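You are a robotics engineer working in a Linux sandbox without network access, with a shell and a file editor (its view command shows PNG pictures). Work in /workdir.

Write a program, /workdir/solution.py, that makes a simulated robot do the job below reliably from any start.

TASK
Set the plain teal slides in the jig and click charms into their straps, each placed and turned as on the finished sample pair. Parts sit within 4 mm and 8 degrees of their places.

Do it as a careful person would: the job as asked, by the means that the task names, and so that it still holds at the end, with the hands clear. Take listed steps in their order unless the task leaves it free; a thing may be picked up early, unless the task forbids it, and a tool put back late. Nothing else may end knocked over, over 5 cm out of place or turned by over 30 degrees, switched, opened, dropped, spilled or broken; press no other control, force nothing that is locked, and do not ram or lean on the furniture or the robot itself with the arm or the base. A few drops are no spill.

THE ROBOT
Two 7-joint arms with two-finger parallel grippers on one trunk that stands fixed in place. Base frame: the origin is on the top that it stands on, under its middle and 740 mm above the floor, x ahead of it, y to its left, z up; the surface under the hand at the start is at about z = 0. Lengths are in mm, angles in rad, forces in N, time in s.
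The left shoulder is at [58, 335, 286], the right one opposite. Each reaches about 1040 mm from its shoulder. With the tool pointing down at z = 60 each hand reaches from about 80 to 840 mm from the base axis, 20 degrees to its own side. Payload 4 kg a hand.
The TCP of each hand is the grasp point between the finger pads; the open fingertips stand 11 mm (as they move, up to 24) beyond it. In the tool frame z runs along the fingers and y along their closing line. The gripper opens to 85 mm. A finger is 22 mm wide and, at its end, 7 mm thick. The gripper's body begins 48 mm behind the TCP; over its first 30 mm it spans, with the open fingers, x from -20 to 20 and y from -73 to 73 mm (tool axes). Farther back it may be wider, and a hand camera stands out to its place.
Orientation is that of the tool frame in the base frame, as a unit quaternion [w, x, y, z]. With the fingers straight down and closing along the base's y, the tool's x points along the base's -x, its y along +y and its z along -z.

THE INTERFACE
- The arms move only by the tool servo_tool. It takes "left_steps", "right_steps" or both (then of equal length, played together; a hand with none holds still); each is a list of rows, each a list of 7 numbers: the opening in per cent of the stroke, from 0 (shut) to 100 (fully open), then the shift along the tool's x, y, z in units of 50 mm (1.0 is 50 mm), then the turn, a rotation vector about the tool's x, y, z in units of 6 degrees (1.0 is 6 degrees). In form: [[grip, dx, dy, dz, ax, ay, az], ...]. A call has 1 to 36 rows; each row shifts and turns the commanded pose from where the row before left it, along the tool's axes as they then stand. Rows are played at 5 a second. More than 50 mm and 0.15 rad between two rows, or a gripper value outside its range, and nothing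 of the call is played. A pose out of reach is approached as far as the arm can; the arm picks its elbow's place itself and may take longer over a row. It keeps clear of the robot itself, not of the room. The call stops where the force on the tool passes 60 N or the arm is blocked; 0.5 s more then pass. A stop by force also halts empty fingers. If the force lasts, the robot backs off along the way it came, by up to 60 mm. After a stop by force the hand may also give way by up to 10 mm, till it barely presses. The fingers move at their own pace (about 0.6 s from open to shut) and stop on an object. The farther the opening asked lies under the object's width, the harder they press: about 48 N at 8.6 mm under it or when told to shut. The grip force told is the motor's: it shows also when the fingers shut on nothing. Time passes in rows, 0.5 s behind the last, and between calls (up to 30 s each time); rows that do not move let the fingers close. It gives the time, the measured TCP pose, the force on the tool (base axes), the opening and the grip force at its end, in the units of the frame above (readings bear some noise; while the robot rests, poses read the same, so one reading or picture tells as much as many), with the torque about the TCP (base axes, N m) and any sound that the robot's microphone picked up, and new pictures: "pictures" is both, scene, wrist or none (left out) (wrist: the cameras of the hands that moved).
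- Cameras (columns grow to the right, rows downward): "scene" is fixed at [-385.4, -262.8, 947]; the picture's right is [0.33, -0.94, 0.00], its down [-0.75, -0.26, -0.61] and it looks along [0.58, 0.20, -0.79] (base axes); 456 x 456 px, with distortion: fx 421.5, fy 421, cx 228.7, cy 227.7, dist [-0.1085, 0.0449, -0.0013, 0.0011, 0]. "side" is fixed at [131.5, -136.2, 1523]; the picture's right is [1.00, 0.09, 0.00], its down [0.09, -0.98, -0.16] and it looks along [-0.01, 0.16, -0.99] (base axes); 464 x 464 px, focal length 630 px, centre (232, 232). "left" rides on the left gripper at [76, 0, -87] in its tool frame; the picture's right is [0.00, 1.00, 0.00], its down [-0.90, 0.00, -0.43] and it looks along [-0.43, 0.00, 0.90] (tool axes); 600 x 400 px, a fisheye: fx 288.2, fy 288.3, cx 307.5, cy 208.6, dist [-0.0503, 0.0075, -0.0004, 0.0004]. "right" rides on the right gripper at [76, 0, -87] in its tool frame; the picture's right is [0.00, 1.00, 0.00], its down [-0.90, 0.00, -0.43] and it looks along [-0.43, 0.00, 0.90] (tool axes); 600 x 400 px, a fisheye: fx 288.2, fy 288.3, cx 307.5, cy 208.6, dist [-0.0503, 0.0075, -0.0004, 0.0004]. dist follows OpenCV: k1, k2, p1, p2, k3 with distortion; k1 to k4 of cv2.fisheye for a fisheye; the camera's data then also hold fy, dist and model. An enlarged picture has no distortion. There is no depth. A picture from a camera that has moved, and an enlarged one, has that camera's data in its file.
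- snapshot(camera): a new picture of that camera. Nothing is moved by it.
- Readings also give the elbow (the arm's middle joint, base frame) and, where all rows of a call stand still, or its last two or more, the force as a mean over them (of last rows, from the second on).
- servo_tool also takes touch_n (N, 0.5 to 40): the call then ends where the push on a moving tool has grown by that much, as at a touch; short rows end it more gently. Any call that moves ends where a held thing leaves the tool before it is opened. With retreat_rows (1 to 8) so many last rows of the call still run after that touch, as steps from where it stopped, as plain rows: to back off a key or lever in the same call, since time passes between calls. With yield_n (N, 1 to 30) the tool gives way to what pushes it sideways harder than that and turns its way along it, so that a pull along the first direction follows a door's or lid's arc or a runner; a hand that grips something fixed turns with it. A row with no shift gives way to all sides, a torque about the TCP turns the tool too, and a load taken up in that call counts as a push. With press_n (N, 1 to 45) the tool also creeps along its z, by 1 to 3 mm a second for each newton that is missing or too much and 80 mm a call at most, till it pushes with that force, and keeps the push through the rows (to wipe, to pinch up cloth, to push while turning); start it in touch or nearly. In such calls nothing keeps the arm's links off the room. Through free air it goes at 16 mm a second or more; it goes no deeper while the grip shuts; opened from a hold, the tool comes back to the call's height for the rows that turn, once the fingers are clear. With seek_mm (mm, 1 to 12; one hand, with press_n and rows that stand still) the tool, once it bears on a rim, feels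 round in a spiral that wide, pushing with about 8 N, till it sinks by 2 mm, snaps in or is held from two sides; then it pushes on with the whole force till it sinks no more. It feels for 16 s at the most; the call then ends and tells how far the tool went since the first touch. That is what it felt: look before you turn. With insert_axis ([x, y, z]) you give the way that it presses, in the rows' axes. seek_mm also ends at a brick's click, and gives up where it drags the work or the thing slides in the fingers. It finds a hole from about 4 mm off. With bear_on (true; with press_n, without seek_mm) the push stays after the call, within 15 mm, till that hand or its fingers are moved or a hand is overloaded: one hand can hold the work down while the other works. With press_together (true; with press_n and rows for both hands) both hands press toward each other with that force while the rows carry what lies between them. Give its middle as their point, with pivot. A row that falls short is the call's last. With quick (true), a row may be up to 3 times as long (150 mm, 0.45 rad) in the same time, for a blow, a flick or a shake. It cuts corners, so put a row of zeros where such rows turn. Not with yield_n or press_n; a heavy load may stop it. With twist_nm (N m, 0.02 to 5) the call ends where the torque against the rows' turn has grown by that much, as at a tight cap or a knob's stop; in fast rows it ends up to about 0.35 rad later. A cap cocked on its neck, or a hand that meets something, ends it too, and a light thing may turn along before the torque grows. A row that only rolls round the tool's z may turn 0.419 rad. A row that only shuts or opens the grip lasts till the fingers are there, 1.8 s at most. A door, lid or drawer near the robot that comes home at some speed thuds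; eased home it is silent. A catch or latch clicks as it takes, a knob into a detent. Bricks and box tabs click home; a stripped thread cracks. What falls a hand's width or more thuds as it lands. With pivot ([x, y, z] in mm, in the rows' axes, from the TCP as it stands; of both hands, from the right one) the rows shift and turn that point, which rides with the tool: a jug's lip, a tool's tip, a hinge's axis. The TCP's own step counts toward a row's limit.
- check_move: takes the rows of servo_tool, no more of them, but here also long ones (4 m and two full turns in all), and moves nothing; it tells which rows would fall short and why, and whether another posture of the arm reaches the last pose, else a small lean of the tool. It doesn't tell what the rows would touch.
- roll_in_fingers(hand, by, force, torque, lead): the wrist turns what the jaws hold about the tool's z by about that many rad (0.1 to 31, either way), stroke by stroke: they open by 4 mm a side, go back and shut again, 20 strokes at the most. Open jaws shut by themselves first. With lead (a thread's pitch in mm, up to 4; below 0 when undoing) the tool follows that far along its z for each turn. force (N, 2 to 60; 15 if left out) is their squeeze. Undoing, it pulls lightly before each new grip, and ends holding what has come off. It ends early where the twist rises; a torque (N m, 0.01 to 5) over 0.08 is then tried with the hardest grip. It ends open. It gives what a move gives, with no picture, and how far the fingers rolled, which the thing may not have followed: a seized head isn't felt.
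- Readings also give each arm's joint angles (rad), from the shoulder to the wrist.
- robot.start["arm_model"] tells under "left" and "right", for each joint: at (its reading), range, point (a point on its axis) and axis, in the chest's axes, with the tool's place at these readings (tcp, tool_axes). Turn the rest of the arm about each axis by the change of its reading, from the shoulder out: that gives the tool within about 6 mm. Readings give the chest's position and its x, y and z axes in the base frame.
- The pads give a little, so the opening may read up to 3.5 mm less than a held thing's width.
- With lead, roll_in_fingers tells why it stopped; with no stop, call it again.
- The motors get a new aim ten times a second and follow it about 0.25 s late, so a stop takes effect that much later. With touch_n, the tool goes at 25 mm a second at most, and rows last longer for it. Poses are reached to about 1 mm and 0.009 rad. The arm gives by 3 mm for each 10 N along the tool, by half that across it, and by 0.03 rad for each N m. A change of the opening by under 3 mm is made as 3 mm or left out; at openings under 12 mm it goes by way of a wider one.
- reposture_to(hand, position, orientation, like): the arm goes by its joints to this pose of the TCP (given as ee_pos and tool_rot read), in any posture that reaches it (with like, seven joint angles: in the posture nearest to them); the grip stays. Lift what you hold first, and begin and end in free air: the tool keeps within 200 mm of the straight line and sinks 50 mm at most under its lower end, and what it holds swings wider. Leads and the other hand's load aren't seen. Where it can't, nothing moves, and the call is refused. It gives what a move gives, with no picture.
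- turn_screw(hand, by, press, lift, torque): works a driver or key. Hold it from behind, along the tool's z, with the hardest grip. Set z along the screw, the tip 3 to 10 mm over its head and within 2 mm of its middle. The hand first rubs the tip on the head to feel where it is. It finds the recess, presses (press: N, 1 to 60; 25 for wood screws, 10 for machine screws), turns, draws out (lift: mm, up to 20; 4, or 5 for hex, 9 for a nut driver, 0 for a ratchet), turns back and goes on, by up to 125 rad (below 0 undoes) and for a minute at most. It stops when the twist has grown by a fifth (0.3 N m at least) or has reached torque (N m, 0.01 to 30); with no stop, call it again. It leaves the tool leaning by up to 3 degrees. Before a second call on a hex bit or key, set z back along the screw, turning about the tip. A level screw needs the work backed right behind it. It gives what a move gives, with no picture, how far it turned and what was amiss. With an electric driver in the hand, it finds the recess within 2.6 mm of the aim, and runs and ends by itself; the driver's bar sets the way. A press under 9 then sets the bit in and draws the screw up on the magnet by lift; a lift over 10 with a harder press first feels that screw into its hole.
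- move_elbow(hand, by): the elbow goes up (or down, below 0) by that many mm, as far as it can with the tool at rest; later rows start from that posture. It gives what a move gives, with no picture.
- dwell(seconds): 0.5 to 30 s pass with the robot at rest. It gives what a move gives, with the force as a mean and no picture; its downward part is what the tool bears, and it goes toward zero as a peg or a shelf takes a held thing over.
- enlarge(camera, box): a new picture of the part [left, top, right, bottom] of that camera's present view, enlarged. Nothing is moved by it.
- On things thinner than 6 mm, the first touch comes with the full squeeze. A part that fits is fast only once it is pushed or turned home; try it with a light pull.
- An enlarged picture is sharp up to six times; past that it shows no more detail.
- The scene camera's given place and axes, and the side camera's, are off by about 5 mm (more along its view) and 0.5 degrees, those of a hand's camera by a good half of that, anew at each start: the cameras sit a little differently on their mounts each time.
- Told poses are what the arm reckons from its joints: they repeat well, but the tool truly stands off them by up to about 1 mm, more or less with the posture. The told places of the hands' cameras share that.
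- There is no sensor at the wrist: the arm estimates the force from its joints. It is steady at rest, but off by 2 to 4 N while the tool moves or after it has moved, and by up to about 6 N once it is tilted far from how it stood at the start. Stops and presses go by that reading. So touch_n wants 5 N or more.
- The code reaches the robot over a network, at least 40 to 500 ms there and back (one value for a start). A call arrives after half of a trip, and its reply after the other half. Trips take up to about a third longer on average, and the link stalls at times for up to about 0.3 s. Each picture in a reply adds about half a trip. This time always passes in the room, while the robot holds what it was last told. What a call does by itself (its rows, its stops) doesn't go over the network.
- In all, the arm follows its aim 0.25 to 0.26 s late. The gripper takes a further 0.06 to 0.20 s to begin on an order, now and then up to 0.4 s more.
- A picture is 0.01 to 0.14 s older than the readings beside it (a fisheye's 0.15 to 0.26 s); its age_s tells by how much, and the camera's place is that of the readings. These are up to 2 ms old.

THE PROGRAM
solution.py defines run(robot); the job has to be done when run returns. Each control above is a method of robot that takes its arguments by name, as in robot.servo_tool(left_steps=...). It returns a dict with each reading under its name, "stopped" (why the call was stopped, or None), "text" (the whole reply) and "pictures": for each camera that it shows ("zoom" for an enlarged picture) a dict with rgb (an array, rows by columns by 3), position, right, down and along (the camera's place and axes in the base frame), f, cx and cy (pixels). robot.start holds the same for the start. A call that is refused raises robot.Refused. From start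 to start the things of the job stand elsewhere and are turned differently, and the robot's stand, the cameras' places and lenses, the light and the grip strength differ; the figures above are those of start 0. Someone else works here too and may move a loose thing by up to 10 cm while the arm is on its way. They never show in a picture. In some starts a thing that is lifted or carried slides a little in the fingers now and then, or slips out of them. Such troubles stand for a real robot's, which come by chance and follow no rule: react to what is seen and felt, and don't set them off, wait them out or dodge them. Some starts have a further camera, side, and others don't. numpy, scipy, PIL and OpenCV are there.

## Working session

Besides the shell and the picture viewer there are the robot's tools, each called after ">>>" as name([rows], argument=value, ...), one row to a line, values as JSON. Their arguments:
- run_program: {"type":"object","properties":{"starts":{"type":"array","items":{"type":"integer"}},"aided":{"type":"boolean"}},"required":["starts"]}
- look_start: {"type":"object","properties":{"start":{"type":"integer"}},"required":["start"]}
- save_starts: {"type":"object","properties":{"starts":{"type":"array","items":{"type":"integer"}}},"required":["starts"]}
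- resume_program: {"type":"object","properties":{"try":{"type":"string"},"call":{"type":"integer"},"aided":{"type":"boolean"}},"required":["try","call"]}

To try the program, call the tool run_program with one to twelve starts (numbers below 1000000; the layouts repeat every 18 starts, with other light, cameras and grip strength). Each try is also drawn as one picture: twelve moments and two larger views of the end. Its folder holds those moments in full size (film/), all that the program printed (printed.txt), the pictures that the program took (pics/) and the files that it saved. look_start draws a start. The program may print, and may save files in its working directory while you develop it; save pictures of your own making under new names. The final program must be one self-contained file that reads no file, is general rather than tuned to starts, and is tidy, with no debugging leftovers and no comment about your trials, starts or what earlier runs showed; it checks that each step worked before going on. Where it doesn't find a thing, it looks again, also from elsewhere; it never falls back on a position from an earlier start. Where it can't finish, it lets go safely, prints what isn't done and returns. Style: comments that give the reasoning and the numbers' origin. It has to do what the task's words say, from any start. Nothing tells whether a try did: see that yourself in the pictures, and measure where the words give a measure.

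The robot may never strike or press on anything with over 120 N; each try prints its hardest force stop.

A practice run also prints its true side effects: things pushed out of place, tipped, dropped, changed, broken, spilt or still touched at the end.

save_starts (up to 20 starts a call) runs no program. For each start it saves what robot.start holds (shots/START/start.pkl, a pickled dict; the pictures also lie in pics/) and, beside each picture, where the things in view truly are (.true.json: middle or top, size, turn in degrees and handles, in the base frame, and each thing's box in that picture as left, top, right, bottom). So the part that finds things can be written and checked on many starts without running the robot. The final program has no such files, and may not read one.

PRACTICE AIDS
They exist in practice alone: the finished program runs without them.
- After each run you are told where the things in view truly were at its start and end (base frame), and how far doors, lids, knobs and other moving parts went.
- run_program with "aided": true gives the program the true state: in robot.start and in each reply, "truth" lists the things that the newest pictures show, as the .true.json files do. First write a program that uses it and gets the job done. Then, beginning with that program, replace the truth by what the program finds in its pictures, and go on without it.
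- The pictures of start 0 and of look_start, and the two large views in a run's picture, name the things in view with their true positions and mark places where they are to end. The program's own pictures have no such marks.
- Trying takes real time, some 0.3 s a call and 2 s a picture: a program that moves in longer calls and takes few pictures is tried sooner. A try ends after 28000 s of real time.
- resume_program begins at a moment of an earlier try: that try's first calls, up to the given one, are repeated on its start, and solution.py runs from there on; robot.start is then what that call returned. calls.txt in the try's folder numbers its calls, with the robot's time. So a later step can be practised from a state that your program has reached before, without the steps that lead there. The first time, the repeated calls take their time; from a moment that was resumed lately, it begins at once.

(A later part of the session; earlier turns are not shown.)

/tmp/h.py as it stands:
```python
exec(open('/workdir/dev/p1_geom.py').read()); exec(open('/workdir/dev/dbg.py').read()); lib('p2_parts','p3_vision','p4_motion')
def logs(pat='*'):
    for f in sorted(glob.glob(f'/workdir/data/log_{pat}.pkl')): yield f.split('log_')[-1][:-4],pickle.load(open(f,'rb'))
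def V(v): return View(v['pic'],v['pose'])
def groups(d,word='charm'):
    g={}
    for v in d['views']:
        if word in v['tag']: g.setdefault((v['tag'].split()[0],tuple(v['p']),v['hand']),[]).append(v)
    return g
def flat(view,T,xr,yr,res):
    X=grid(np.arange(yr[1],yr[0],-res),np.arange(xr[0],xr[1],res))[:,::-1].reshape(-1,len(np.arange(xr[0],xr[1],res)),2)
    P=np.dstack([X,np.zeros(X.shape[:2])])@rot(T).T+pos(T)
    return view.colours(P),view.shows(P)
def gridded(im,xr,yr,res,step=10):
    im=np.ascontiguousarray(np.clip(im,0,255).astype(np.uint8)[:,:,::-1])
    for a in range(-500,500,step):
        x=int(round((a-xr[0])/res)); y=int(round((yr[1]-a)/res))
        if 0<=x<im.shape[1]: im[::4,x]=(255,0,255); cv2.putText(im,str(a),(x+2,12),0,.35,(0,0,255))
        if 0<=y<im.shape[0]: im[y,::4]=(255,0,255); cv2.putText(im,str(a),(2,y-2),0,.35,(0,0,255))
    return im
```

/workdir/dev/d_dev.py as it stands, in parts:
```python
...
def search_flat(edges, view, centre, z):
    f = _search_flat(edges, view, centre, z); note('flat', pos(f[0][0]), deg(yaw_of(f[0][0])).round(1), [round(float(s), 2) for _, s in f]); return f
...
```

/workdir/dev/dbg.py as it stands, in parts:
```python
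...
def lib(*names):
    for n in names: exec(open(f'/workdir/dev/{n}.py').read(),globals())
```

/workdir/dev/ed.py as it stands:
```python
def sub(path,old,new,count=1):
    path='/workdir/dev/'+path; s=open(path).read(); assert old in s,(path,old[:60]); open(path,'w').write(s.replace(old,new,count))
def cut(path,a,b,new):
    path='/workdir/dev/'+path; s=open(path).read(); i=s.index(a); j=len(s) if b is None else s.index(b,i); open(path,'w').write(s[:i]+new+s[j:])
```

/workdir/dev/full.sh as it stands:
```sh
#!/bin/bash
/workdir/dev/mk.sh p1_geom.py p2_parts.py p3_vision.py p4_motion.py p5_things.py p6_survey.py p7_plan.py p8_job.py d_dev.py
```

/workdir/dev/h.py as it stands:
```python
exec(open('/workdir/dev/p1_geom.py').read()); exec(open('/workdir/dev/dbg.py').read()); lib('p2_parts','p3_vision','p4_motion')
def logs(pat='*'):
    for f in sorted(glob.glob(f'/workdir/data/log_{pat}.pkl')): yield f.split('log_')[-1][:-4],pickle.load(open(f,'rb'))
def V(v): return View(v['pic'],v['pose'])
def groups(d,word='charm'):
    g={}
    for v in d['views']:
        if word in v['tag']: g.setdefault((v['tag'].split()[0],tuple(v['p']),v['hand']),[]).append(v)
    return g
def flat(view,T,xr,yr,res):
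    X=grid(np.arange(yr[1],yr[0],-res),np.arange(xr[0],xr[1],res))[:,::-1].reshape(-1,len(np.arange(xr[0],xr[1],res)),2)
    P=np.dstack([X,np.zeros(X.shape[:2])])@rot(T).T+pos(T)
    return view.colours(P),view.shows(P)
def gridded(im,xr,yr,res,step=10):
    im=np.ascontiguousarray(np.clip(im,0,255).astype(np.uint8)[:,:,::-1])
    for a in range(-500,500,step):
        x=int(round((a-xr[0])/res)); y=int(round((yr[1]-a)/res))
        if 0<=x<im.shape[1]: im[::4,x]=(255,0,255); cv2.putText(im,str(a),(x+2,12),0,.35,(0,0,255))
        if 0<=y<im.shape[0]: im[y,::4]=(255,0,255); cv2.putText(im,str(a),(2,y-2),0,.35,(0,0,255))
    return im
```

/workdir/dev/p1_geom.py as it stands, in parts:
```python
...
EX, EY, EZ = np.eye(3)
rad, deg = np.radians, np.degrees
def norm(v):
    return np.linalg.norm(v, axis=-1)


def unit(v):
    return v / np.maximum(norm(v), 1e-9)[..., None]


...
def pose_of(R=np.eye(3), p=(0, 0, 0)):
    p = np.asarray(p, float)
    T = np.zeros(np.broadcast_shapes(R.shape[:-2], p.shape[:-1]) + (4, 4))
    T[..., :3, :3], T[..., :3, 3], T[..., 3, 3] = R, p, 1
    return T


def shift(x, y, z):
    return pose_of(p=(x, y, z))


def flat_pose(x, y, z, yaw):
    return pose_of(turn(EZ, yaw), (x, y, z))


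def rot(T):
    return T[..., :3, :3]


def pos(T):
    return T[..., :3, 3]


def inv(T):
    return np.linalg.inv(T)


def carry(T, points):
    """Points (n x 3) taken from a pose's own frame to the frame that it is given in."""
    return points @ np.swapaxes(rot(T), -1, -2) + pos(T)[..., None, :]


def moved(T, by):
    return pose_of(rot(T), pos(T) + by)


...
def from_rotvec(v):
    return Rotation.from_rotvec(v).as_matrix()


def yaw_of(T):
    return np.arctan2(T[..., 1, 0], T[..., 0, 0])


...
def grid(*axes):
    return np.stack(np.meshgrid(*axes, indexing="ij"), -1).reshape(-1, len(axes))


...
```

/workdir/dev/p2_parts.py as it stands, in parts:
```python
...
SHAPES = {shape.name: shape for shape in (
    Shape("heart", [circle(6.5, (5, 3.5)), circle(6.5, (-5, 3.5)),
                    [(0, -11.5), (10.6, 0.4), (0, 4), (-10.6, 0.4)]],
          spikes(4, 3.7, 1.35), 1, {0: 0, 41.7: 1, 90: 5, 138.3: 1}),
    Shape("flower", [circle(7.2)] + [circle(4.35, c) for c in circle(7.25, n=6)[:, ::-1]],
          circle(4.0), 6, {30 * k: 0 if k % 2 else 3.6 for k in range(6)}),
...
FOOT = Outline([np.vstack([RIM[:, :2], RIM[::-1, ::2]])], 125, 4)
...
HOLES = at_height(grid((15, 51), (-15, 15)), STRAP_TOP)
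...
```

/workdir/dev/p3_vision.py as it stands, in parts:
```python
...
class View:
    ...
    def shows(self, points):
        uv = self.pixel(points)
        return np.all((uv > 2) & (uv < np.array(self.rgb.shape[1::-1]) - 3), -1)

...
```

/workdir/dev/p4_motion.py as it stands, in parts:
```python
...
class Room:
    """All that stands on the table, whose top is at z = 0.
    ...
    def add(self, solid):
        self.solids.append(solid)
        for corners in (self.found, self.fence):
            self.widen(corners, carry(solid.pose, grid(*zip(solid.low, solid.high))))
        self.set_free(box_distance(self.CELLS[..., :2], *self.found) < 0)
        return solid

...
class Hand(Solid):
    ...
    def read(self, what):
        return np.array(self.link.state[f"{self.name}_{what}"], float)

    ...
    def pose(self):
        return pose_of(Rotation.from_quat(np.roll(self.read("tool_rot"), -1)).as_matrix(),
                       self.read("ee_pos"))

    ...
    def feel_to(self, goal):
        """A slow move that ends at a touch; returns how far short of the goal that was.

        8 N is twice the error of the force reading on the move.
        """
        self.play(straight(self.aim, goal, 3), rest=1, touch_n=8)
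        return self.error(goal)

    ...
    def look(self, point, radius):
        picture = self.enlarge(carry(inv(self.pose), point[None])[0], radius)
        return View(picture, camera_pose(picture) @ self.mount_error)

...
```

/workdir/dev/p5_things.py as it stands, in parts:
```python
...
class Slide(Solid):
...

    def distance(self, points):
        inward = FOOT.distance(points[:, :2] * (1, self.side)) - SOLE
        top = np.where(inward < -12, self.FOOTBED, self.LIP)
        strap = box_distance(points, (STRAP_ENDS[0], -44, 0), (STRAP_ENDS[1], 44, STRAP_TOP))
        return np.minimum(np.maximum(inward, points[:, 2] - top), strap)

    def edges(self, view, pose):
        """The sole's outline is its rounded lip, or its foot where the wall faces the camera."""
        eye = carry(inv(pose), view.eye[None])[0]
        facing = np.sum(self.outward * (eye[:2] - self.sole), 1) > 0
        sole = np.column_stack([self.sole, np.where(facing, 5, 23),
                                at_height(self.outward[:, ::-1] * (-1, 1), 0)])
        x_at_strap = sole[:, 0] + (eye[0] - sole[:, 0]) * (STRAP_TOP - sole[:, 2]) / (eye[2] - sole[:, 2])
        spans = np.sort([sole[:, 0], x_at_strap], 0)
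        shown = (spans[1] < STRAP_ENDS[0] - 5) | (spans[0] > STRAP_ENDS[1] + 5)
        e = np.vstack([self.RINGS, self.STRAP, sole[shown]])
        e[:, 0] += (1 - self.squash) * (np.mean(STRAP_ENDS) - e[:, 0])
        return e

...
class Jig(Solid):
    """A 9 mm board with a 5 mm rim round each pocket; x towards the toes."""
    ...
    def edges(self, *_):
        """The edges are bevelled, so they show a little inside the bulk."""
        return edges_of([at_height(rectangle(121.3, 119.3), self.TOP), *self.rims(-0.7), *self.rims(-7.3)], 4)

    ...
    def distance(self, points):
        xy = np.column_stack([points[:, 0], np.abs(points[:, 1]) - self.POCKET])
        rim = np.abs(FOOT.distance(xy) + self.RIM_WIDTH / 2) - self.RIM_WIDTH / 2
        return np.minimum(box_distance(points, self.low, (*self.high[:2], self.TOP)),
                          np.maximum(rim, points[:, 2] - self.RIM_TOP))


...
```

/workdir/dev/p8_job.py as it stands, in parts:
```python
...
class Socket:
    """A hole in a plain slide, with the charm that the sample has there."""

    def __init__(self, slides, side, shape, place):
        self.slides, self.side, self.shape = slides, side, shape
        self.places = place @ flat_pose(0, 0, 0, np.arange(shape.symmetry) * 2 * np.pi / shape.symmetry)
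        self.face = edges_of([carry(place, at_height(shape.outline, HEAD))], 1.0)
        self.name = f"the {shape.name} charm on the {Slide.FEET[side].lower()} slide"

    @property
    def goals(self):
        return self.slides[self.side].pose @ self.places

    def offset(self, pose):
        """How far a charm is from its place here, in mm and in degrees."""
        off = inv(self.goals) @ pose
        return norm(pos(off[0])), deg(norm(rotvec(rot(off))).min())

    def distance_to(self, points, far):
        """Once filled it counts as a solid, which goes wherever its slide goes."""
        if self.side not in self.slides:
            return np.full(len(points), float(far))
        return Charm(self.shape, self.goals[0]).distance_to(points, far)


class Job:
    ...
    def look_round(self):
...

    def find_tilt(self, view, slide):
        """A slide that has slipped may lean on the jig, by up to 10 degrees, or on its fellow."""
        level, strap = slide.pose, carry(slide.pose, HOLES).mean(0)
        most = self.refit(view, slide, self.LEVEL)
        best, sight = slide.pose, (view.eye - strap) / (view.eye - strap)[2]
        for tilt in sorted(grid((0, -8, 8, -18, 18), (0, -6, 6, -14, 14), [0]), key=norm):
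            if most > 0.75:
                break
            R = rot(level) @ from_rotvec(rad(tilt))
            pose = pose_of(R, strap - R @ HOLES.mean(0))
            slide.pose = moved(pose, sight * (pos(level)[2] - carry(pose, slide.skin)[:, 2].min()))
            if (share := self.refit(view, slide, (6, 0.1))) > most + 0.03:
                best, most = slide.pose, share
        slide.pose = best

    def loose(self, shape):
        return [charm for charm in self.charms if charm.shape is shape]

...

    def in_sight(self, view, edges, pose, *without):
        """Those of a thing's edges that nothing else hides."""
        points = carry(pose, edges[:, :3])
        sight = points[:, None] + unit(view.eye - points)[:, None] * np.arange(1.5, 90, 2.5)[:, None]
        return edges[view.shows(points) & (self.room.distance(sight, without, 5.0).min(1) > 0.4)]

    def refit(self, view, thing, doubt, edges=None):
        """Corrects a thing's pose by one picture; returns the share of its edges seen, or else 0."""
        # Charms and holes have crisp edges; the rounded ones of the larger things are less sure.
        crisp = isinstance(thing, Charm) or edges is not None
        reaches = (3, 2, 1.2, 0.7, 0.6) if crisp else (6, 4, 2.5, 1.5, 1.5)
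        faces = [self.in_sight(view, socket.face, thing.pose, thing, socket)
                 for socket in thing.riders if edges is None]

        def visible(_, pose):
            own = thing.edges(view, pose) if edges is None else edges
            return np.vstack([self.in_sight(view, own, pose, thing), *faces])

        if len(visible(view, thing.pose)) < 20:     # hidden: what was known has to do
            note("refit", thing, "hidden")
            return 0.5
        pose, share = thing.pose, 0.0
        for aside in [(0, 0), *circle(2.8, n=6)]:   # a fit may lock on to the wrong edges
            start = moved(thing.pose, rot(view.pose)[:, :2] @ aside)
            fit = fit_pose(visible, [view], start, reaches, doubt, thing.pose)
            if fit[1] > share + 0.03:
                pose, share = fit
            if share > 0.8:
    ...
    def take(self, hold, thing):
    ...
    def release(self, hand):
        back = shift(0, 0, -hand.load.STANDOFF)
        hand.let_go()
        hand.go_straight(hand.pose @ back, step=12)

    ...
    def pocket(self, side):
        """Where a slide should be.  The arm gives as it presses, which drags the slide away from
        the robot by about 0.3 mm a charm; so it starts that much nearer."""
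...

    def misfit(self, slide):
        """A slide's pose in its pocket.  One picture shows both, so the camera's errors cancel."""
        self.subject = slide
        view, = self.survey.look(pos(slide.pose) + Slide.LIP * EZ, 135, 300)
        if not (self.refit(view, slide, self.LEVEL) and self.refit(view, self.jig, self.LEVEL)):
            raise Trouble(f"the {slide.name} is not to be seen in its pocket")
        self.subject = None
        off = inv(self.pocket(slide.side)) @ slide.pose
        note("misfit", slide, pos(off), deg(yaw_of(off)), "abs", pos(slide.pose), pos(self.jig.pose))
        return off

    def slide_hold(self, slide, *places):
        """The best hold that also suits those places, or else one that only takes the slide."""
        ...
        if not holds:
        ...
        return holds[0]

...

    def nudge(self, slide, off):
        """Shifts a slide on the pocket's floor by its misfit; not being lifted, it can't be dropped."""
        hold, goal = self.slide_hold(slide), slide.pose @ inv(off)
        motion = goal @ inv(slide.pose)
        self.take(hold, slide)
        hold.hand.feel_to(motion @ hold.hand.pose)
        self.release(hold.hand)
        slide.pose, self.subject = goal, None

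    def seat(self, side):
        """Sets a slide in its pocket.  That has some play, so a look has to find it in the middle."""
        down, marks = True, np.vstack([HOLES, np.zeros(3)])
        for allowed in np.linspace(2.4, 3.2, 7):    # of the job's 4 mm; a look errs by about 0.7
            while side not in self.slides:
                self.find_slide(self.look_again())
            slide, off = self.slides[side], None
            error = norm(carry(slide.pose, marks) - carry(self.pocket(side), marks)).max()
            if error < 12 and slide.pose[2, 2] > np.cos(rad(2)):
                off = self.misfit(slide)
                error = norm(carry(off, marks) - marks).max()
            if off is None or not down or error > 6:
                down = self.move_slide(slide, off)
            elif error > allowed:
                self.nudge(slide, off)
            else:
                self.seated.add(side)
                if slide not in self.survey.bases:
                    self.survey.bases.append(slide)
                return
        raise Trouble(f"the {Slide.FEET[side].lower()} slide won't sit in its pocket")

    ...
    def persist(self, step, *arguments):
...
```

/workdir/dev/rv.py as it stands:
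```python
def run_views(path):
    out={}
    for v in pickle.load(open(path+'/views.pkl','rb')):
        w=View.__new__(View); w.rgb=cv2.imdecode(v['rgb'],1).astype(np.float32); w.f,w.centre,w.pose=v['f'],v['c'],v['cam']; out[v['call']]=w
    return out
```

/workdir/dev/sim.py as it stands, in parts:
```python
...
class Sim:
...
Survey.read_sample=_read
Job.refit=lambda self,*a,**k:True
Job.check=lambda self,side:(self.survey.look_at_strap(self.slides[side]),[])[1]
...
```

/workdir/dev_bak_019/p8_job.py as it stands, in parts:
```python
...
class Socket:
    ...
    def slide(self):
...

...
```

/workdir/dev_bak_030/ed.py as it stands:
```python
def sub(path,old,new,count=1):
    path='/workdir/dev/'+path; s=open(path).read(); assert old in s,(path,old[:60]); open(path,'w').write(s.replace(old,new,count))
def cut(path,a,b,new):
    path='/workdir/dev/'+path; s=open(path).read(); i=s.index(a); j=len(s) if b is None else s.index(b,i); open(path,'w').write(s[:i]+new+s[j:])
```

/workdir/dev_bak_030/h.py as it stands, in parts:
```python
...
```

```bash
cd /workdir; cat > /tmp/e2.py <<'EOF'
exec(open('/workdir/dev/ed.py').read())
sub('p8_job.py','''        self.subject = slide
        view, = self.survey.look(pos(slide.pose) + Slide.LIP * EZ, 135, 300)
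''','''        self.subject, slide.pose = slide, flat_pose(*pos(slide.pose)[:2], Jig.TOP, yaw_of(slide.pose))
        view, = self.survey.look(pos(slide.pose) + Slide.LIP * EZ, 135, 300)
''')
cut('p8_job.py','    def nudge(self','    def seat(self','''    def nudge(self, slide):
        """Shifts a slide on the pocket's floor; not being lifted, it can't be dropped."""
        hold, motion = self.slide_hold(slide), self.pocket(slide.side) @ inv(slide.pose)
        self.take(hold, slide)
        hold.hand.feel_to(motion @ hold.hand.pose)
        self.release(hold.hand)
        slide.pose, self.subject = self.pocket(slide.side), None

''')
sub('p8_job.py','self.nudge(slide, off)','self.nudge(slide)')
EOF
python /tmp/e2.py
cat > dev/jt.py <<'EOF'
"""offline Job stand-in"""
exec(open('/workdir/dev/h.py').read()); exec(open('/workdir/dev/rv.py').read()); lib('p5_things','p6_survey','p7_plan','p8_job')
VERB=False
def note(*a):
    if VERB: print(*[getattr(x,'name',type(x).__name__) if isinstance(x,Solid) else x for x in a])
def keep(*a): pass
def job_at(J):
    j=Job.__new__(Job); j.room=Room(); j.slides={}; j.filled={1:[],-1:[]}; j.jig=j.room.add(Jig(shift(*J,0))); return j
def dress(j,side):
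    for n,h in zip({1:'flower fish heart star',-1:'fish heart star flower'}[side].split(),HOLES):
        s=Socket(j.slides,side,SHAPES[n],flat_pose(*h,-np.pi/2)); j.filled[side].append(s); j.room.solids.append(s)
def place(j,side,pose):
    s=j.room.add(Slide(pose,side)); j.slides[side]=s; s.riders=j.filled[side]; return s
np.set_printoptions(precision=1,suppress=True)
EOF
cat > /tmp/t7.py <<'EOF'
exec(open('/workdir/dev/jt.py').read()); import time,re
for run,J,side,calls in [('030_start31',(260,-5),1,[620,631,642,653,664]),('030_start27',(310,45),-1,[485,499]),('030_start29',(310,-55),-1,[459,482])]:
    V=run_views('/workdir/runs/'+run); txt=open('/workdir/runs/'+run+'/printed.txt').read()
    for c in calls:
        m=re.search(r'\n *%d +\d+ slide \S+ \S+ \[(.*?)\] (\S+)'%c,txt); p=list(map(float,m[1].split()))
        j=job_at(J); dress(j,side); s=place(j,side,flat_pose(*p,rad(float(m[2])))); t=time.time()
        j.find_tilt(V[c],s); sh=j.refit(V[c],s,(.01,1e-4))
        print(run,c,'from',p,m[2],'->',carry(s.pose,np.array([[0,0,30.]]))[0],deg(yaw_of(s.pose)).round(1),deg(s.pose[:2,2]),round(sh,2),round(time.time()-t,1))
import glob
for run in sorted(glob.glob('/workdir/runs/030_start*')):
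    V=run_views(run); txt=open(run+'/printed.txt').read()
    for m in re.finditer(r'\n *(\d+) +\d+ slide (\S+) False \[(.*?)\] (\S+)',txt):
        c,side,p=int(m[1]),int(m[2]),list(map(float,m[3].split()))
        j=job_at((900,900)); s=place(j,side,flat_pose(*p,rad(float(m[4])))); t=time.time(); j.find_tilt(V[c],s); sh=j.refit(V[c],s,(.01,1e-4))
        print(run[-11:],c,'from',p,m[4],'->',pos(s.pose),deg(yaw_of(s.pose)).round(1),deg(s.pose[:2,2]),round(sh,2),round(time.time()-t,1))
EOF
python /tmp/t7.py
```

```text
030_start31 620 from [319.0, 150.4, 0.0] -1.45 -> [318.7 152.3  34. ] -1.8 [-1.3  7.7] 0.9 1.3
030_start31 631 from [319.5, 150.1, -0.0] -1.81 -> [318.3 152.5  34.3] -1.8 [-1.3  7.6] 0.9 1.0
030_start31 642 from [319.4, 150.4, 0.0] -1.57 -> [318.9 152.5  34. ] -1.9 [-1.3  7.7] 0.9 1.1
030_start31 653 from [319.4, 150.0, 0.0] -1.87 -> [318.7 152.5  34.1] -1.8 [-1.4  7.4] 0.91 1.0
030_start31 664 from [319.2, 149.8, 0.0] -1.83 -> [318.6 152.2  34.3] -1.8 [-1.4  7.5] 0.91 1.0
030_start27 485 from [352.5, 354.3, -0.0] 39.15 -> [354.3 351.5  31.9] 44.4 [-9.9  9.2] 0.63 14.7
030_start27 499 from [348.3, 359.8, 0.0] 46.63 -> [348.3 357.6  30. ] 45.1 [-0.  0.] 0.89 0.2
030_start29 459 from [474.4, 269.3, 0.0] 47.31 -> [469.6 266.7  30. ] 45.8 [-0.  0.] 0.79 0.9
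030_start29 482 from [473.1, 268.8, 0.0] 47.43 -> [468.4 266.5  30. ] 45.7 [-0. -0.] 0.79 1.1
030_start19 19 from [313.6, 437.4, -0.0] 164.16 -> [313.6 437.4  -0. ] 164.2 [-0. -0.] 0.86 0.1
030_start19 35 from [450.5, 599.7, -0.0] -2.24 -> [450.5 599.5  -0. ] -2.0 [-0.  0.] 0.77 0.7
030_start25 20 from [249.0, 434.1, -0.0] -14.16 -> [249.  434.3  -0. ] -14.4 [-0. -0.] 0.8 0.7
030_start25 30 from [188.5, 666.4, -0.0] 52.18 -> [188.5 666.4  -0. ] 52.2 [-0.  0.] 0.76 0.7
030_start27 20 from [272.5, 443.4, -0.0] 25.32 -> [272.5 443.4  -0. ] 25.3 [-0. -0.] 0.8 0.6
030_start27 23 from [272.8, 238.2, -0.0] 173.52 -> [272.8 238.   -0. ] 173.3 [-0.  0.] 0.81 0.1
030_start29 17 from [365.1, 161.7, -0.0] 0.18 -> [365.1 162.   -0. ] -0.3 [-0.  0.] 0.81 0.1
030_start29 31 from [320.6, 337.2, -0.0] 22.02 -> [320.6 337.2  -0. ] 22.0 [-0. -0.] 0.79 0.4
030_start31 19 from [222.2, 213.6, -0.0] 0.47 -> [222.2 213.8  -0. ] 0.1 [-0.  0.] 0.81 0.1
030_start31 22 from [243.7, 384.5, 0.0] -178.07 -> [243.7 384.6   0. ] -178.0 [0. 0.] 0.77 0.4
030_start32 17 from [249.5, 135.2, -0.0] 8.3 -> [249.5 135.6  -0. ] 7.8 [-0.  0.] 0.78 0.6
030_start32 21 from [258.0, 349.7, -0.0] 134.9 -> [258.  349.6  -0. ] 134.9 [ 0. -0.] 0.82 0.1
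030_start33 22 from [321.1, 395.7, -0.0] 39.85 -> [321.1 395.7  -0. ] 39.9 [-0. -0.] 0.8 0.6
030_start33 25 from [203.5, 211.9, -0.0] -3.8 -> [203.5 212.2  -0. ] -4.3 [-0.  0.] 0.86 0.1
030_start34 18 from [270.4, 130.9, -0.0] 21.31 -> [270.3 131.1  -0. ] 21.1 [-0.  0.] 0.82 0.1
030_start34 30 from [361.5, 298.8, -0.0] 165.9 -> [361.5 298.7  -0. ] 165.8 [0. 0.] 0.8 0.6
030_start35 17 from [334.7, 200.1, -0.0] 16.47 -> [334.7 200.1  -0. ] 16.4 [-0.  0.] 0.86 0.1
030_start35 20 from [307.6, 411.9, -0.0] -106.87 -> [307.6 411.9  -0. ] -106.9 [0. 0.] 0.77 0.6
```

```bash
cd /workdir; cat > /tmp/e3.py <<'EOF'
exec(open('/workdir/dev/ed.py').read())
cut('p8_job.py','    def find_tilt(self','    def loose(self','''    def find_tilt(self, view, slide):
        """A slide that has slipped may lean on the jig, by up to 10 degrees, or on its fellow."""
        level, strap = slide.pose, carry(slide.pose, HOLES).mean(0)
        sight = (view.eye - strap) / (view.eye - strap)[2]
        most, best = self.refit(view, slide, self.LEVEL), slide.pose
        tilts = [(0, 0, -5), (0, 0, 5), *grid((0, -8, 8, -18, 18), (0, -6, 6, -14, 14), [0])]
        for tilt in sorted(tilts, key=norm):
            if most > 0.7:
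                break
            R = rot(level) @ from_rotvec(rad(tilt))
            pose = pose_of(R, strap - R @ HOLES.mean(0))
            slide.pose = moved(pose, sight * (pos(level)[2] - carry(pose, slide.skin)[:, 2].min()))
            if (share := self.refit(view, slide, (6, 0.1))) > most + 0.03:
                most, best = share, slide.pose
        slide.pose = best

''')
EOF
python /tmp/e3.py; python /tmp/t7.py | head -9
```

```text
030_start31 620 from [319.0, 150.4, 0.0] -1.45 -> [318.7 152.3  34. ] -1.8 [-1.3  7.7] 0.9 0.4
030_start31 631 from [319.5, 150.1, -0.0] -1.81 -> [318.3 152.5  34.3] -1.8 [-1.3  7.6] 0.9 0.9
030_start31 642 from [319.4, 150.4, 0.0] -1.57 -> [318.9 152.5  34. ] -1.9 [-1.3  7.7] 0.9 1.0
030_start31 653 from [319.4, 150.0, 0.0] -1.87 -> [318.7 152.5  34.1] -1.8 [-1.4  7.4] 0.91 1.1
030_start31 664 from [319.2, 149.8, 0.0] -1.83 -> [318.6 152.2  34.3] -1.8 [-1.4  7.5] 0.91 1.0
030_start27 485 from [352.5, 354.3, -0.0] 39.15 -> [354.3 351.5  31.9] 44.4 [-9.9  9.2] 0.63 13.1
030_start27 499 from [348.3, 359.8, 0.0] 46.63 -> [348.3 357.6  30. ] 45.1 [-0.  0.] 0.89 0.2
030_start29 459 from [474.4, 269.3, 0.0] 47.31 -> [469.6 266.7  30. ] 45.8 [-0.  0.] 0.79 1.0
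030_start29 482 from [473.1, 268.8, 0.0] 47.43 -> [468.4 266.5  30. ] 45.7 [-0. -0.] 0.79 0.9
```

```bash
cd /workdir; cat > /tmp/e4.py <<'EOF'
exec(open('/workdir/dev/ed.py').read())
sub('p5_things.py','''        e = np.vstack([self.RINGS, self.STRAP, sole[shown]])
''','''        holes = self.RINGS
        for socket in self.riders:
            holes = np.vstack([holes[norm(holes[:, :3] - pos(socket.places[0])) > 6], socket.face])
        e = np.vstack([holes, self.STRAP, sole[shown]])
''')
cut('p8_job.py','    def in_sight(self','        if len(visible(view, thing.pose)) < 20','''    def refit(self, view, thing, doubt, edges=None):
        """Corrects a thing's pose by one picture; returns the share of its edges seen, or else 0."""
        # Charms and holes have crisp edges; the rounded ones of the larger things are less sure.
        crisp = isinstance(thing, Charm) or edges is not None
        reaches = (3, 2, 1.2, 0.7, 0.6) if crisp else (6, 4, 2.5, 1.5, 1.5)
        without = (thing,) if crisp else (thing, *thing.riders)

        def visible(_, pose):
            e = thing.edges(view, pose) if edges is None else edges
            points = carry(pose, e[:, :3])
            sight = points[:, None] + unit(view.eye - points)[:, None] * np.arange(1.5, 90, 2.5)[:, None]
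            return e[view.shows(points) & (self.room.distance(sight, without, 5.0).min(1) > 0.4)]

''')
cut('p8_job.py','    def find_tilt(self','    def loose(self','''    def find_tilt(self, view, slide):
        """Fits a slide anew, now with its charms.  After a slip it may lean on the jig or on its fellow."""
        fits = search_flat(slide.edges, view, pos(slide.pose) + Slide.LIP * EZ, pos(slide.pose)[2])
        level = next((pose for pose, _ in fits if abs(yaw_of(inv(pose) @ slide.pose)) < rad(12)), slide.pose)
        slide.pose, strap = level, carry(level, HOLES).mean(0)
        sight = (view.eye - strap) / (view.eye - strap)[2]
        most, best = self.refit(view, slide, self.LEVEL), slide.pose
        for tilt in sorted(grid((0, -8, 8, -18, 18), (0, -6, 6, -14, 14), [0]), key=norm):
            if most > 0.7:      # the right pose shows about 0.8 of its edges
                break
            R = rot(level) @ from_rotvec(rad(tilt))
            pose = pose_of(R, strap - R @ HOLES.mean(0))
            slide.pose = moved(pose, sight * (pos(level)[2] - carry(pose, slide.skin)[:, 2].min()))
            if (share := self.refit(view, slide, (6, 0.1))) > most + 0.03:
                most, best = share, slide.pose
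        slide.pose = best

''')
EOF
python /tmp/e4.py; python /tmp/t7.py
```

```text
030_start31 620 from [319.0, 150.4, 0.0] -1.45 -> [318.2 157.6  30. ] -1.5 [-0.  0.] 0.72 0.9
030_start31 631 from [319.5, 150.1, -0.0] -1.81 -> [317.7 157.9  30. ] -1.7 [-0.  0.] 0.71 0.8
030_start31 642 from [319.4, 150.4, 0.0] -1.57 -> [318.3 157.9  30. ] -1.7 [-0.  0.] 0.74 0.9
030_start31 653 from [319.4, 150.0, 0.0] -1.87 -> [318.  157.8  30. ] -1.8 [-0.  0.] 0.72 1.0
030_start31 664 from [319.2, 149.8, 0.0] -1.83 -> [318.7 154.   33.5] -1.9 [-1.4  4.8] 0.83 1.0
030_start27 485 from [352.5, 354.3, -0.0] 39.15 -> [347.8 357.8  30. ] 45.1 [-0.  0.] 0.88 0.4
030_start27 499 from [348.3, 359.8, 0.0] 46.63 -> [348.3 357.6  30. ] 45.1 [-0.  0.] 0.89 0.4
030_start29 459 from [474.4, 269.3, 0.0] 47.31 -> [469.4 266.8  30. ] 45.4 [-0. -0.] 0.79 0.6
030_start29 482 from [473.1, 268.8, 0.0] 47.43 -> [468.3 266.5  30. ] 45.5 [-0. -0.] 0.79 1.0
030_start19 19 from [313.6, 437.4, -0.0] 164.16 -> [313.6 437.4  -0. ] 164.2 [-0. -0.] 0.84 0.3
030_start19 35 from [450.5, 599.7, -0.0] -2.24 -> [450.5 599.5  -0. ] -2.0 [-0.  0.] 0.76 0.8
030_start25 20 from [249.0, 434.1, -0.0] -14.16 -> [249.  434.3  -0. ] -14.4 [-0. -0.] 0.8 0.5
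030_start25 30 from [188.5, 666.4, -0.0] 52.18 -> [188.5 666.4  -0. ] 52.2 [-0.  0.] 0.76 0.6
030_start27 20 from [272.5, 443.4, -0.0] 25.32 -> [272.5 443.4  -0. ] 25.3 [-0. -0.] 0.8 0.7
030_start27 23 from [272.8, 238.2, -0.0] 173.52 -> [272.8 238.   -0. ] 173.3 [-0.  0.] 0.81 0.3
030_start29 17 from [365.1, 161.7, -0.0] 0.18 -> [365.1 162.   -0. ] -0.3 [-0.  0.] 0.81 0.3
030_start29 31 from [320.6, 337.2, -0.0] 22.02 -> [320.6 337.2  -0. ] 22.0 [-0. -0.] 0.79 0.8
030_start31 19 from [222.2, 213.6, -0.0] 0.47 -> [222.2 213.8  -0. ] 0.1 [-0.  0.] 0.81 0.2
030_start31 22 from [243.7, 384.5, 0.0] -178.07 -> [243.7 384.6   0. ] -178.0 [0. 0.] 0.77 0.7
030_start32 17 from [249.5, 135.2, -0.0] 8.3 -> [249.5 135.6  -0. ] 7.8 [-0.  0.] 0.79 0.8
030_start32 21 from [258.0, 349.7, -0.0] 134.9 -> [258.  349.6  -0. ] 134.9 [ 0. -0.] 0.82 0.3
030_start33 22 from [321.1, 395.7, -0.0] 39.85 -> [321.1 395.7  -0. ] 39.9 [-0. -0.] 0.78 0.8
030_start33 25 from [203.5, 211.9, -0.0] -3.8 -> [203.5 212.2  -0. ] -4.3 [-0.  0.] 0.86 0.3
030_start34 18 from [270.4, 130.9, -0.0] 21.31 -> [270.3 131.1  -0. ] 21.1 [-0.  0.] 0.82 0.2
030_start34 30 from [361.5, 298.8, -0.0] 165.9 -> [361.5 298.7  -0. ] 165.8 [0. 0.] 0.8 0.7
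030_start35 17 from [334.7, 200.1, -0.0] 16.47 -> [334.7 200.1  -0. ] 16.4 [-0.  0.] 0.85 0.3
030_start35 20 from [307.6, 411.9, -0.0] -106.87 -> [307.6 411.9  -0. ] -106.9 [0. 0.] 0.77 0.9
```

```bash
cd /workdir; cat > /tmp/e5.py <<'EOF'
exec(open('/workdir/dev/ed.py').read())
sub('p8_job.py','''            if most > 0.7:      # the right pose shows about 0.8 of its edges
''','''            if most > 0.85 - norm(tilt) / 120:      # the right pose shows 0.75 to 0.9 of its edges
''')
sub('p8_job.py','''(6, 0.1))) > most + 0.03:''','''(6, 0.1))) > most + 0.06:''')
EOF
python /tmp/e5.py; python /tmp/t7.py
```

```text
030_start31 620 from [319.0, 150.4, 0.0] -1.45 -> [318.8 154.2  33.2] -1.9 [-1.3  4.9] 0.82 0.9
030_start31 631 from [319.5, 150.1, -0.0] -1.81 -> [318.3 154.3  33.5] -1.9 [-1.3  4.9] 0.83 0.9
030_start31 642 from [319.4, 150.4, 0.0] -1.57 -> [319.  154.4  33.1] -2.0 [-1.5  4.8] 0.81 1.0
030_start31 653 from [319.4, 150.0, 0.0] -1.87 -> [318.7 154.1  33.3] -1.9 [-1.3  5. ] 0.82 1.0
030_start31 664 from [319.2, 149.8, 0.0] -1.83 -> [318.7 154.   33.5] -1.9 [-1.4  4.8] 0.83 0.9
030_start27 485 from [352.5, 354.3, -0.0] 39.15 -> [347.8 357.8  30. ] 45.1 [-0.  0.] 0.88 0.3
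030_start27 499 from [348.3, 359.8, 0.0] 46.63 -> [348.3 357.6  30. ] 45.1 [-0.  0.] 0.89 0.3
030_start29 459 from [474.4, 269.3, 0.0] 47.31 -> [469.4 266.8  30. ] 45.4 [-0. -0.] 0.79 0.7
030_start29 482 from [473.1, 268.8, 0.0] 47.43 -> [469.  267.5  28.3] 45.5 [-0.6 -0.9] 0.87 0.7
030_start19 19 from [313.6, 437.4, -0.0] 164.16 -> [313.6 437.4  -0. ] 164.2 [-0. -0.] 0.84 0.3
030_start19 35 from [450.5, 599.7, -0.0] -2.24 -> [451.3 599.2  -1.1] -2.5 [-0.8  0.8] 0.88 0.6
030_start25 20 from [249.0, 434.1, -0.0] -14.16 -> [249.8 434.7  -1.4] -14.3 [-0.9 -0.5] 0.93 0.5
030_start25 30 from [188.5, 666.4, -0.0] 52.18 -> [188.7 667.5  -1.8] 51.8 [-1.  -0.1] 0.87 0.5
030_start27 20 from [272.5, 443.4, -0.0] 25.32 -> [273.4 443.4  -0.8] 25.1 [-1.   0.3] 0.9 0.5
030_start27 23 from [272.8, 238.2, -0.0] 173.52 -> [271.4 237.7  -2. ] 173.5 [1.1 0.6] 0.93 0.3
030_start29 17 from [365.1, 161.7, -0.0] 0.18 -> [366.1 162.6  -0.4] -0.2 [-1.3 -0.7] 0.92 0.3
030_start29 31 from [320.6, 337.2, -0.0] 22.02 -> [321.5 336.6  -1.2] 21.9 [-1.   0.9] 0.87 0.5
030_start31 19 from [222.2, 213.6, -0.0] 0.47 -> [222.8 214.1  -1.6] -0.0 [-0.7 -0.2] 0.93 0.3
030_start31 22 from [243.7, 384.5, 0.0] -178.07 -> [242.3 384.8  -1.1] -178.3 [ 1.4 -0.4] 0.9 0.5
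030_start32 17 from [249.5, 135.2, -0.0] 8.3 -> [250.6 136.4  -0.5] 7.8 [-1.5 -0.8] 0.92 0.6
030_start32 21 from [258.0, 349.7, -0.0] 134.9 -> [257.2 350.6  -0.4] 135.0 [ 1.1 -1.2] 0.93 0.3
030_start33 22 from [321.1, 395.7, -0.0] 39.85 -> [322.1 395.7  -0.6] 39.5 [-1.2  0.2] 0.91 0.6
030_start33 25 from [203.5, 211.9, -0.0] -3.8 -> [203.5 212.2  -0. ] -4.3 [-0.  0.] 0.86 0.3
030_start34 18 from [270.4, 130.9, -0.0] 21.31 -> [270.6 132.   -1.9] 20.9 [-0.4 -0.6] 0.92 0.3
030_start34 30 from [361.5, 298.8, -0.0] 165.9 -> [360.2 299.2  -1.3] 166.0 [ 1.2 -0.3] 0.9 0.5
030_start35 17 from [334.7, 200.1, -0.0] 16.47 -> [334.7 200.1  -0. ] 16.4 [-0.  0.] 0.85 0.3
030_start35 20 from [307.6, 411.9, -0.0] -106.87 -> [307.1 411.5  -0.5] -106.8 [0.4 0.5] 0.86 0.5
```

```bash
cd /workdir; cat > /tmp/e5.py <<'EOF'
exec(open('/workdir/dev/ed.py').read())
sub('p8_job.py','''            if most > 0.85 - norm(tilt) / 120:      # the right pose shows 0.75 to 0.9 of its edges
''','''            if most > 0.7 and norm(tilt) > 11:      # the right pose shows 0.75 to 0.9 of its edges
''')
sub('p8_job.py','''            if (share := self.refit(view, slide, (6, 0.1))) > most + 0.06:''','''            if (share := self.refit(view, slide, (6, 0.1))) > most + 0.03 and slide.leaning:''')
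sub('p8_job.py','''            if error < 12 and slide.pose[2, 2] > np.cos(rad(2)):''','''            if error < 12 and not slide.leaning:''')
sub('p5_things.py','''    def distance(self, points):
        inward = FOOT''','''    @property
    def leaning(self):
        """One picture tells a tilt to about 1.5 degrees."""
        return self.pose[2, 2] < np.cos(rad(3))

    def distance(self, points):
        inward = FOOT''')
EOF
python /tmp/e5.py; python /tmp/t7.py
```

```text
030_start31 620 from [319.0, 150.4, 0.0] -1.45 -> [318.7 152.3  34.1] -1.9 [-1.3  7.7] 0.9 2.3
030_start31 631 from [319.5, 150.1, -0.0] -1.81 -> [318.3 152.3  34.2] -1.8 [-1.2  8. ] 0.9 2.4
030_start31 642 from [319.4, 150.4, 0.0] -1.57 -> [318.9 152.4  34.1] -1.9 [-1.3  7.8] 0.9 2.7
030_start31 653 from [319.4, 150.0, 0.0] -1.87 -> [318.7 152.4  34.1] -1.8 [-1.4  7.5] 0.91 2.4
030_start31 664 from [319.2, 149.8, 0.0] -1.83 -> [318.6 152.2  34.3] -1.8 [-1.4  7.5] 0.91 2.4
030_start27 485 from [352.5, 354.3, -0.0] 39.15 -> [347.8 357.8  30. ] 45.1 [-0.  0.] 0.88 1.0
030_start27 499 from [348.3, 359.8, 0.0] 46.63 -> [348.3 357.6  30. ] 45.1 [-0.  0.] 0.89 0.9
030_start29 459 from [474.4, 269.3, 0.0] 47.31 -> [469.4 266.8  30. ] 45.4 [-0. -0.] 0.79 1.6
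030_start29 482 from [473.1, 268.8, 0.0] 47.43 -> [468.3 266.5  30. ] 45.5 [-0. -0.] 0.79 1.8
030_start19 19 from [313.6, 437.4, -0.0] 164.16 -> [313.6 437.4  -0. ] 164.2 [-0. -0.] 0.84 1.0
030_start19 35 from [450.5, 599.7, -0.0] -2.24 -> [451.  596.3   0.2] -2.7 [-0.6  3.5] 0.81 1.5
030_start25 20 from [249.0, 434.1, -0.0] -14.16 -> [249.  434.3  -0. ] -14.4 [-0. -0.] 0.8 1.4
030_start25 30 from [188.5, 666.4, -0.0] 52.18 -> [190.  664.2  -0. ] 51.7 [-1.9  2.6] 0.83 2.0
030_start27 20 from [272.5, 443.4, -0.0] 25.32 -> [272.1 437.6   4.7] 25.1 [0.1 4.4] 0.84 1.7
030_start27 23 from [272.8, 238.2, -0.0] 173.52 -> [272.8 238.   -0. ] 173.3 [-0.  0.] 0.81 1.1
030_start29 17 from [365.1, 161.7, -0.0] 0.18 -> [365.1 162.   -0. ] -0.3 [-0.  0.] 0.81 1.5
030_start29 31 from [320.6, 337.2, -0.0] 22.02 -> [323.6 335.9  -2.5] 22.0 [-3.1  1.6] 0.87 1.4
030_start31 19 from [222.2, 213.6, -0.0] 0.47 -> [224.3 210.6  -2.5] 0.2 [-2.2  3.2] 0.83 1.4
030_start31 22 from [243.7, 384.5, 0.0] -178.07 -> [245.1 380.5   2.8] -178.0 [-0.7  3.5] 0.82 1.5
030_start32 17 from [249.5, 135.2, -0.0] 8.3 -> [251.1 132.2   0.6] 7.5 [-2.2  3.3] 0.84 1.4
030_start32 21 from [258.0, 349.7, -0.0] 134.9 -> [261.6 350.1   3.7] 134.2 [-3.2 -1.6] 0.88 1.0
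030_start33 22 from [321.1, 395.7, -0.0] 39.85 -> [321.1 395.7  -0. ] 39.9 [-0. -0.] 0.78 1.5
030_start33 25 from [203.5, 211.9, -0.0] -3.8 -> [203.5 212.2  -0. ] -4.3 [-0.  0.] 0.86 1.4
030_start34 18 from [270.4, 130.9, -0.0] 21.31 -> [273.6 130.   -2.6] 21.0 [-3.3  1.2] 0.92 0.9
030_start34 30 from [361.5, 298.8, -0.0] 165.9 -> [364.6 301.    3.8] 165.6 [-2.4 -2.5] 0.88 1.3
030_start35 17 from [334.7, 200.1, -0.0] 16.47 -> [334.7 200.1  -0. ] 16.4 [-0.  0.] 0.85 1.1
030_start35 20 from [307.6, 411.9, -0.0] -106.87 -> [310.3 413.7   0. ] -107.5 [-2.8 -1.7] 0.83 1.5
```

```bash
cd /workdir; cat > /tmp/e5.py <<'EOF'
exec(open('/workdir/dev/ed.py').read())
sub('p5_things.py','''        """One picture tells a tilt to about 1.5 degrees."""
        return self.pose[2, 2] < np.cos(rad(3))
''','''        """One picture may suggest a tilt of up to 4 degrees where there is none."""
        return self.pose[2, 2] < np.cos(rad(5))
''')
sub('p8_job.py','''        for tilt in sorted(grid((0, -8''','''        if self.room.distance(carry(level, slide.skin), (slide, *slide.riders, *self.hands)).min() > 8:
            return
        for tilt in sorted(grid((0, -8''')
EOF
python /tmp/e5.py; sed -i 's/j.slides={};/j.slides={}; j.hands=[];/' dev/jt.py; python /tmp/t7.py | head -12; sed -n '/def find_slide/,/def loose/p' dev/p8_job.py
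```

```text
030_start31 620 from [319.0, 150.4, 0.0] -1.45 -> [318.7 152.3  34.1] -1.9 [-1.3  7.7] 0.9 2.5
030_start31 631 from [319.5, 150.1, -0.0] -1.81 -> [318.3 152.3  34.2] -1.8 [-1.2  8. ] 0.9 2.9
030_start31 642 from [319.4, 150.4, 0.0] -1.57 -> [318.9 152.4  34.1] -1.9 [-1.3  7.8] 0.9 3.1
030_start31 653 from [319.4, 150.0, 0.0] -1.87 -> [318.7 152.4  34.1] -1.8 [-1.4  7.5] 0.91 2.7
030_start31 664 from [319.2, 149.8, 0.0] -1.83 -> [318.6 152.2  34.3] -1.8 [-1.4  7.5] 0.91 2.9
030_start27 485 from [352.5, 354.3, -0.0] 39.15 -> [347.8 357.8  30. ] 45.1 [-0.  0.] 0.88 0.3
030_start27 499 from [348.3, 359.8, 0.0] 46.63 -> [348.3 357.6  30. ] 45.1 [-0.  0.] 0.89 0.2
030_start29 459 from [474.4, 269.3, 0.0] 47.31 -> [469.4 266.8  30. ] 45.4 [-0. -0.] 0.79 0.5
030_start29 482 from [473.1, 268.8, 0.0] 47.43 -> [468.3 266.5  30. ] 45.5 [-0. -0.] 0.79 0.7
030_start19 19 from [313.6, 437.4, -0.0] 164.16 -> [313.6 437.4  -0. ] 164.2 [-0. -0.] 0.84 0.2
030_start19 35 from [450.5, 599.7, -0.0] -2.24 -> [450.5 599.5  -0. ] -2.0 [-0.  0.] 0.76 0.5
030_start25 20 from [249.0, 434.1, -0.0] -14.16 -> [249.  434.3  -0. ] -14.4 [-0. -0.] 0.8 0.5
    def find_slide(self, near):
        slide = self.survey.find("slide", self.survey.slide_at, near)
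        if slide.finished and slide.side not in self.samples:
            self.samples[slide.side] = slide
        else:
            self.slides[slide.side], slide.riders = slide, self.filled[slide.side]
            self.find_tilt(self.survey.views[-1], slide)
        note("slide", slide.side, slide.finished, pos(slide.pose), deg(yaw_of(slide.pose)), slide.pose[:3, 2] * 57.3)

    def find_tilt(self, view, slide):
        """Fits a slide anew, now with its charms.  After a slip it may lean on the jig or on its fellow."""
        fits = search_flat(slide.edges, view, pos(slide.pose) + Slide.LIP * EZ, pos(slide.pose)[2])
        level = next((pose for pose, _ in fits if abs(yaw_of(inv(pose) @ slide.pose)) < rad(12)), slide.pose)
        slide.pose, strap = level, carry(level, HOLES).mean(0)
        sight = (view.eye - strap) / (view.eye - strap)[2]
        most, best = self.refit(view, slide, self.LEVEL), slide.pose
        if self.room.distance(carry(level, slide.skin), (slide, *slide.riders, *self.hands)).min() > 8:
            return
        for tilt in sorted(grid((0, -8, 8, -18, 18), (0, -6, 6, -14, 14), [0]), key=norm):
            if most > 0.7 and norm(tilt) > 11:      # the right pose shows 0.75 to 0.9 of its edges
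                break
            R = rot(level) @ from_rotvec(rad(tilt))
            pose = pose_of(R, strap - R @ HOLES.mean(0))
            slide.pose = moved(pose, sight * (pos(level)[2] - carry(pose, slide.skin)[:, 2].min()))
            if (share := self.refit(view, slide, (6, 0.1))) > most + 0.03 and slide.leaning:
                most, best = share, slide.pose
        slide.pose = best

    def loose(self, shape):
```

```bash
cd /workdir; cat > dev/sim2.py <<'EOF'
"""finished slides moved about: python dev/sim2.py layout"""
import sys; k=int(sys.argv[1]); __name__='x'; exec(open('/workdir/dev/sim.py').read())
K=k; SIM=Sim(k,1,0); rng=np.random.default_rng(k); j=Job(SIM); j.look_round()
for c in j.charms: j.room.solids.remove(c)
j.charms=[]
for s in list(j.sockets): j.sockets.remove(s); j.filled[s.side].append(s); j.room.solids.append(s)
for side,s in j.slides.items(): s.pose=j.pocket(side)
Job.find_tilt=lambda *a:None
for t in range(6):
    SIM.clock=0; SIM.fails=0; side=(1,-1)[t%2]; s=j.slides[side]
    if t<2: s.pose=s.pose@flat_pose(3,1,0,.01)
    else:
        while True:
            p=flat_pose(*(pos(j.jig.pose)[:2]+rng.uniform((-200,-100),(150,400))),0,rng.uniform(-1,1)*(1 if t<4 else 3))
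            if j.room.distance(carry(p,s.skin),(s,*s.riders,*j.hands)).min()>15: break
        s.pose=p
    j.seated.clear(); print('trial',t,pos(s.pose),deg(yaw_of(s.pose))); j.persist(j.seat,side); print('SIM result',side in j.seated,round(SIM.clock))
EOF
sed -i 's/^Job.refit=lambda self,\*a,\*\*k:True/Job.refit=lambda self,*a,**k:True\nJob.find_tilt=lambda *a:None/' dev/sim.py
for k in 9 13; do python dev/sim2.py $k > /tmp/s2_$k.txt 2>&1 & done; wait; grep -h "trial\|SIM\|Setback\|NOWAY\|Error\|take\|line" /tmp/s2_9.txt /tmp/s2_13.txt | cut -c1-200
```

```text
trial 0 [312.2  99.    9. ] 0.5729577951308232
  75     7 take left slide right -0.11 lean 0.0 width 70
SIM result True 37
trial 1 [312.2  -7.    9. ] 0.5729577951308232
  92     2 take right slide right -0.07 lean 0.0 width 70
SIM result True 26
trial 2 [382.14 303.04   0.  ] 47.59905559548338
 105     0 take left slide right -0.18 lean 0.0 width 70
SIM result True 31
trial 3 [411.14 404.12   0.  ] -54.24904956946666
 123     0 take right slide left -0.46 lean 0.0 width 70
SIM result True 38
trial 4 [214.71 315.37   0.  ] -75.71732840667313
 142     0 take left slide right -0.46 lean 10.0 width 70
SIM result True 40
trial 5 [383.91 438.87   0.  ] 167.15650026192935
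 162     0 take right slide left -0.24 lean 0.0 width 70
SIM result True 44
trial 0 [262.2  49.    9. ] 0.5729577951308232
  75     7 take left slide right -0.11 lean 0.0 width 70
SIM result True 37
trial 1 [262.2 -57.    9. ] 0.5729577951308232
  92     2 take right slide left -0.11 lean 0.0 width 70
SIM result True 31
trial 2 [362.68 322.65   0.  ] 35.640656160314286
 107     0 take left slide right -0.18 lean 0.0 width 70
SIM result True 39
trial 3 [331.84 384.61   0.  ] 4.393810970907237
 127     0 take right slide left -1.13 lean 10.0 width 70
SIM result True 38
trial 4 [318.   391.38   0.  ] -161.5302682016365
 148     0 take left slide left -0.67 lean 0.0 width 70
SIM result True 35
trial 5 [269.64 378.65   0.  ] -131.54999575676385
 165     0 take right slide left -0.96 lean 13.0 width 70
SIM result True 32
```

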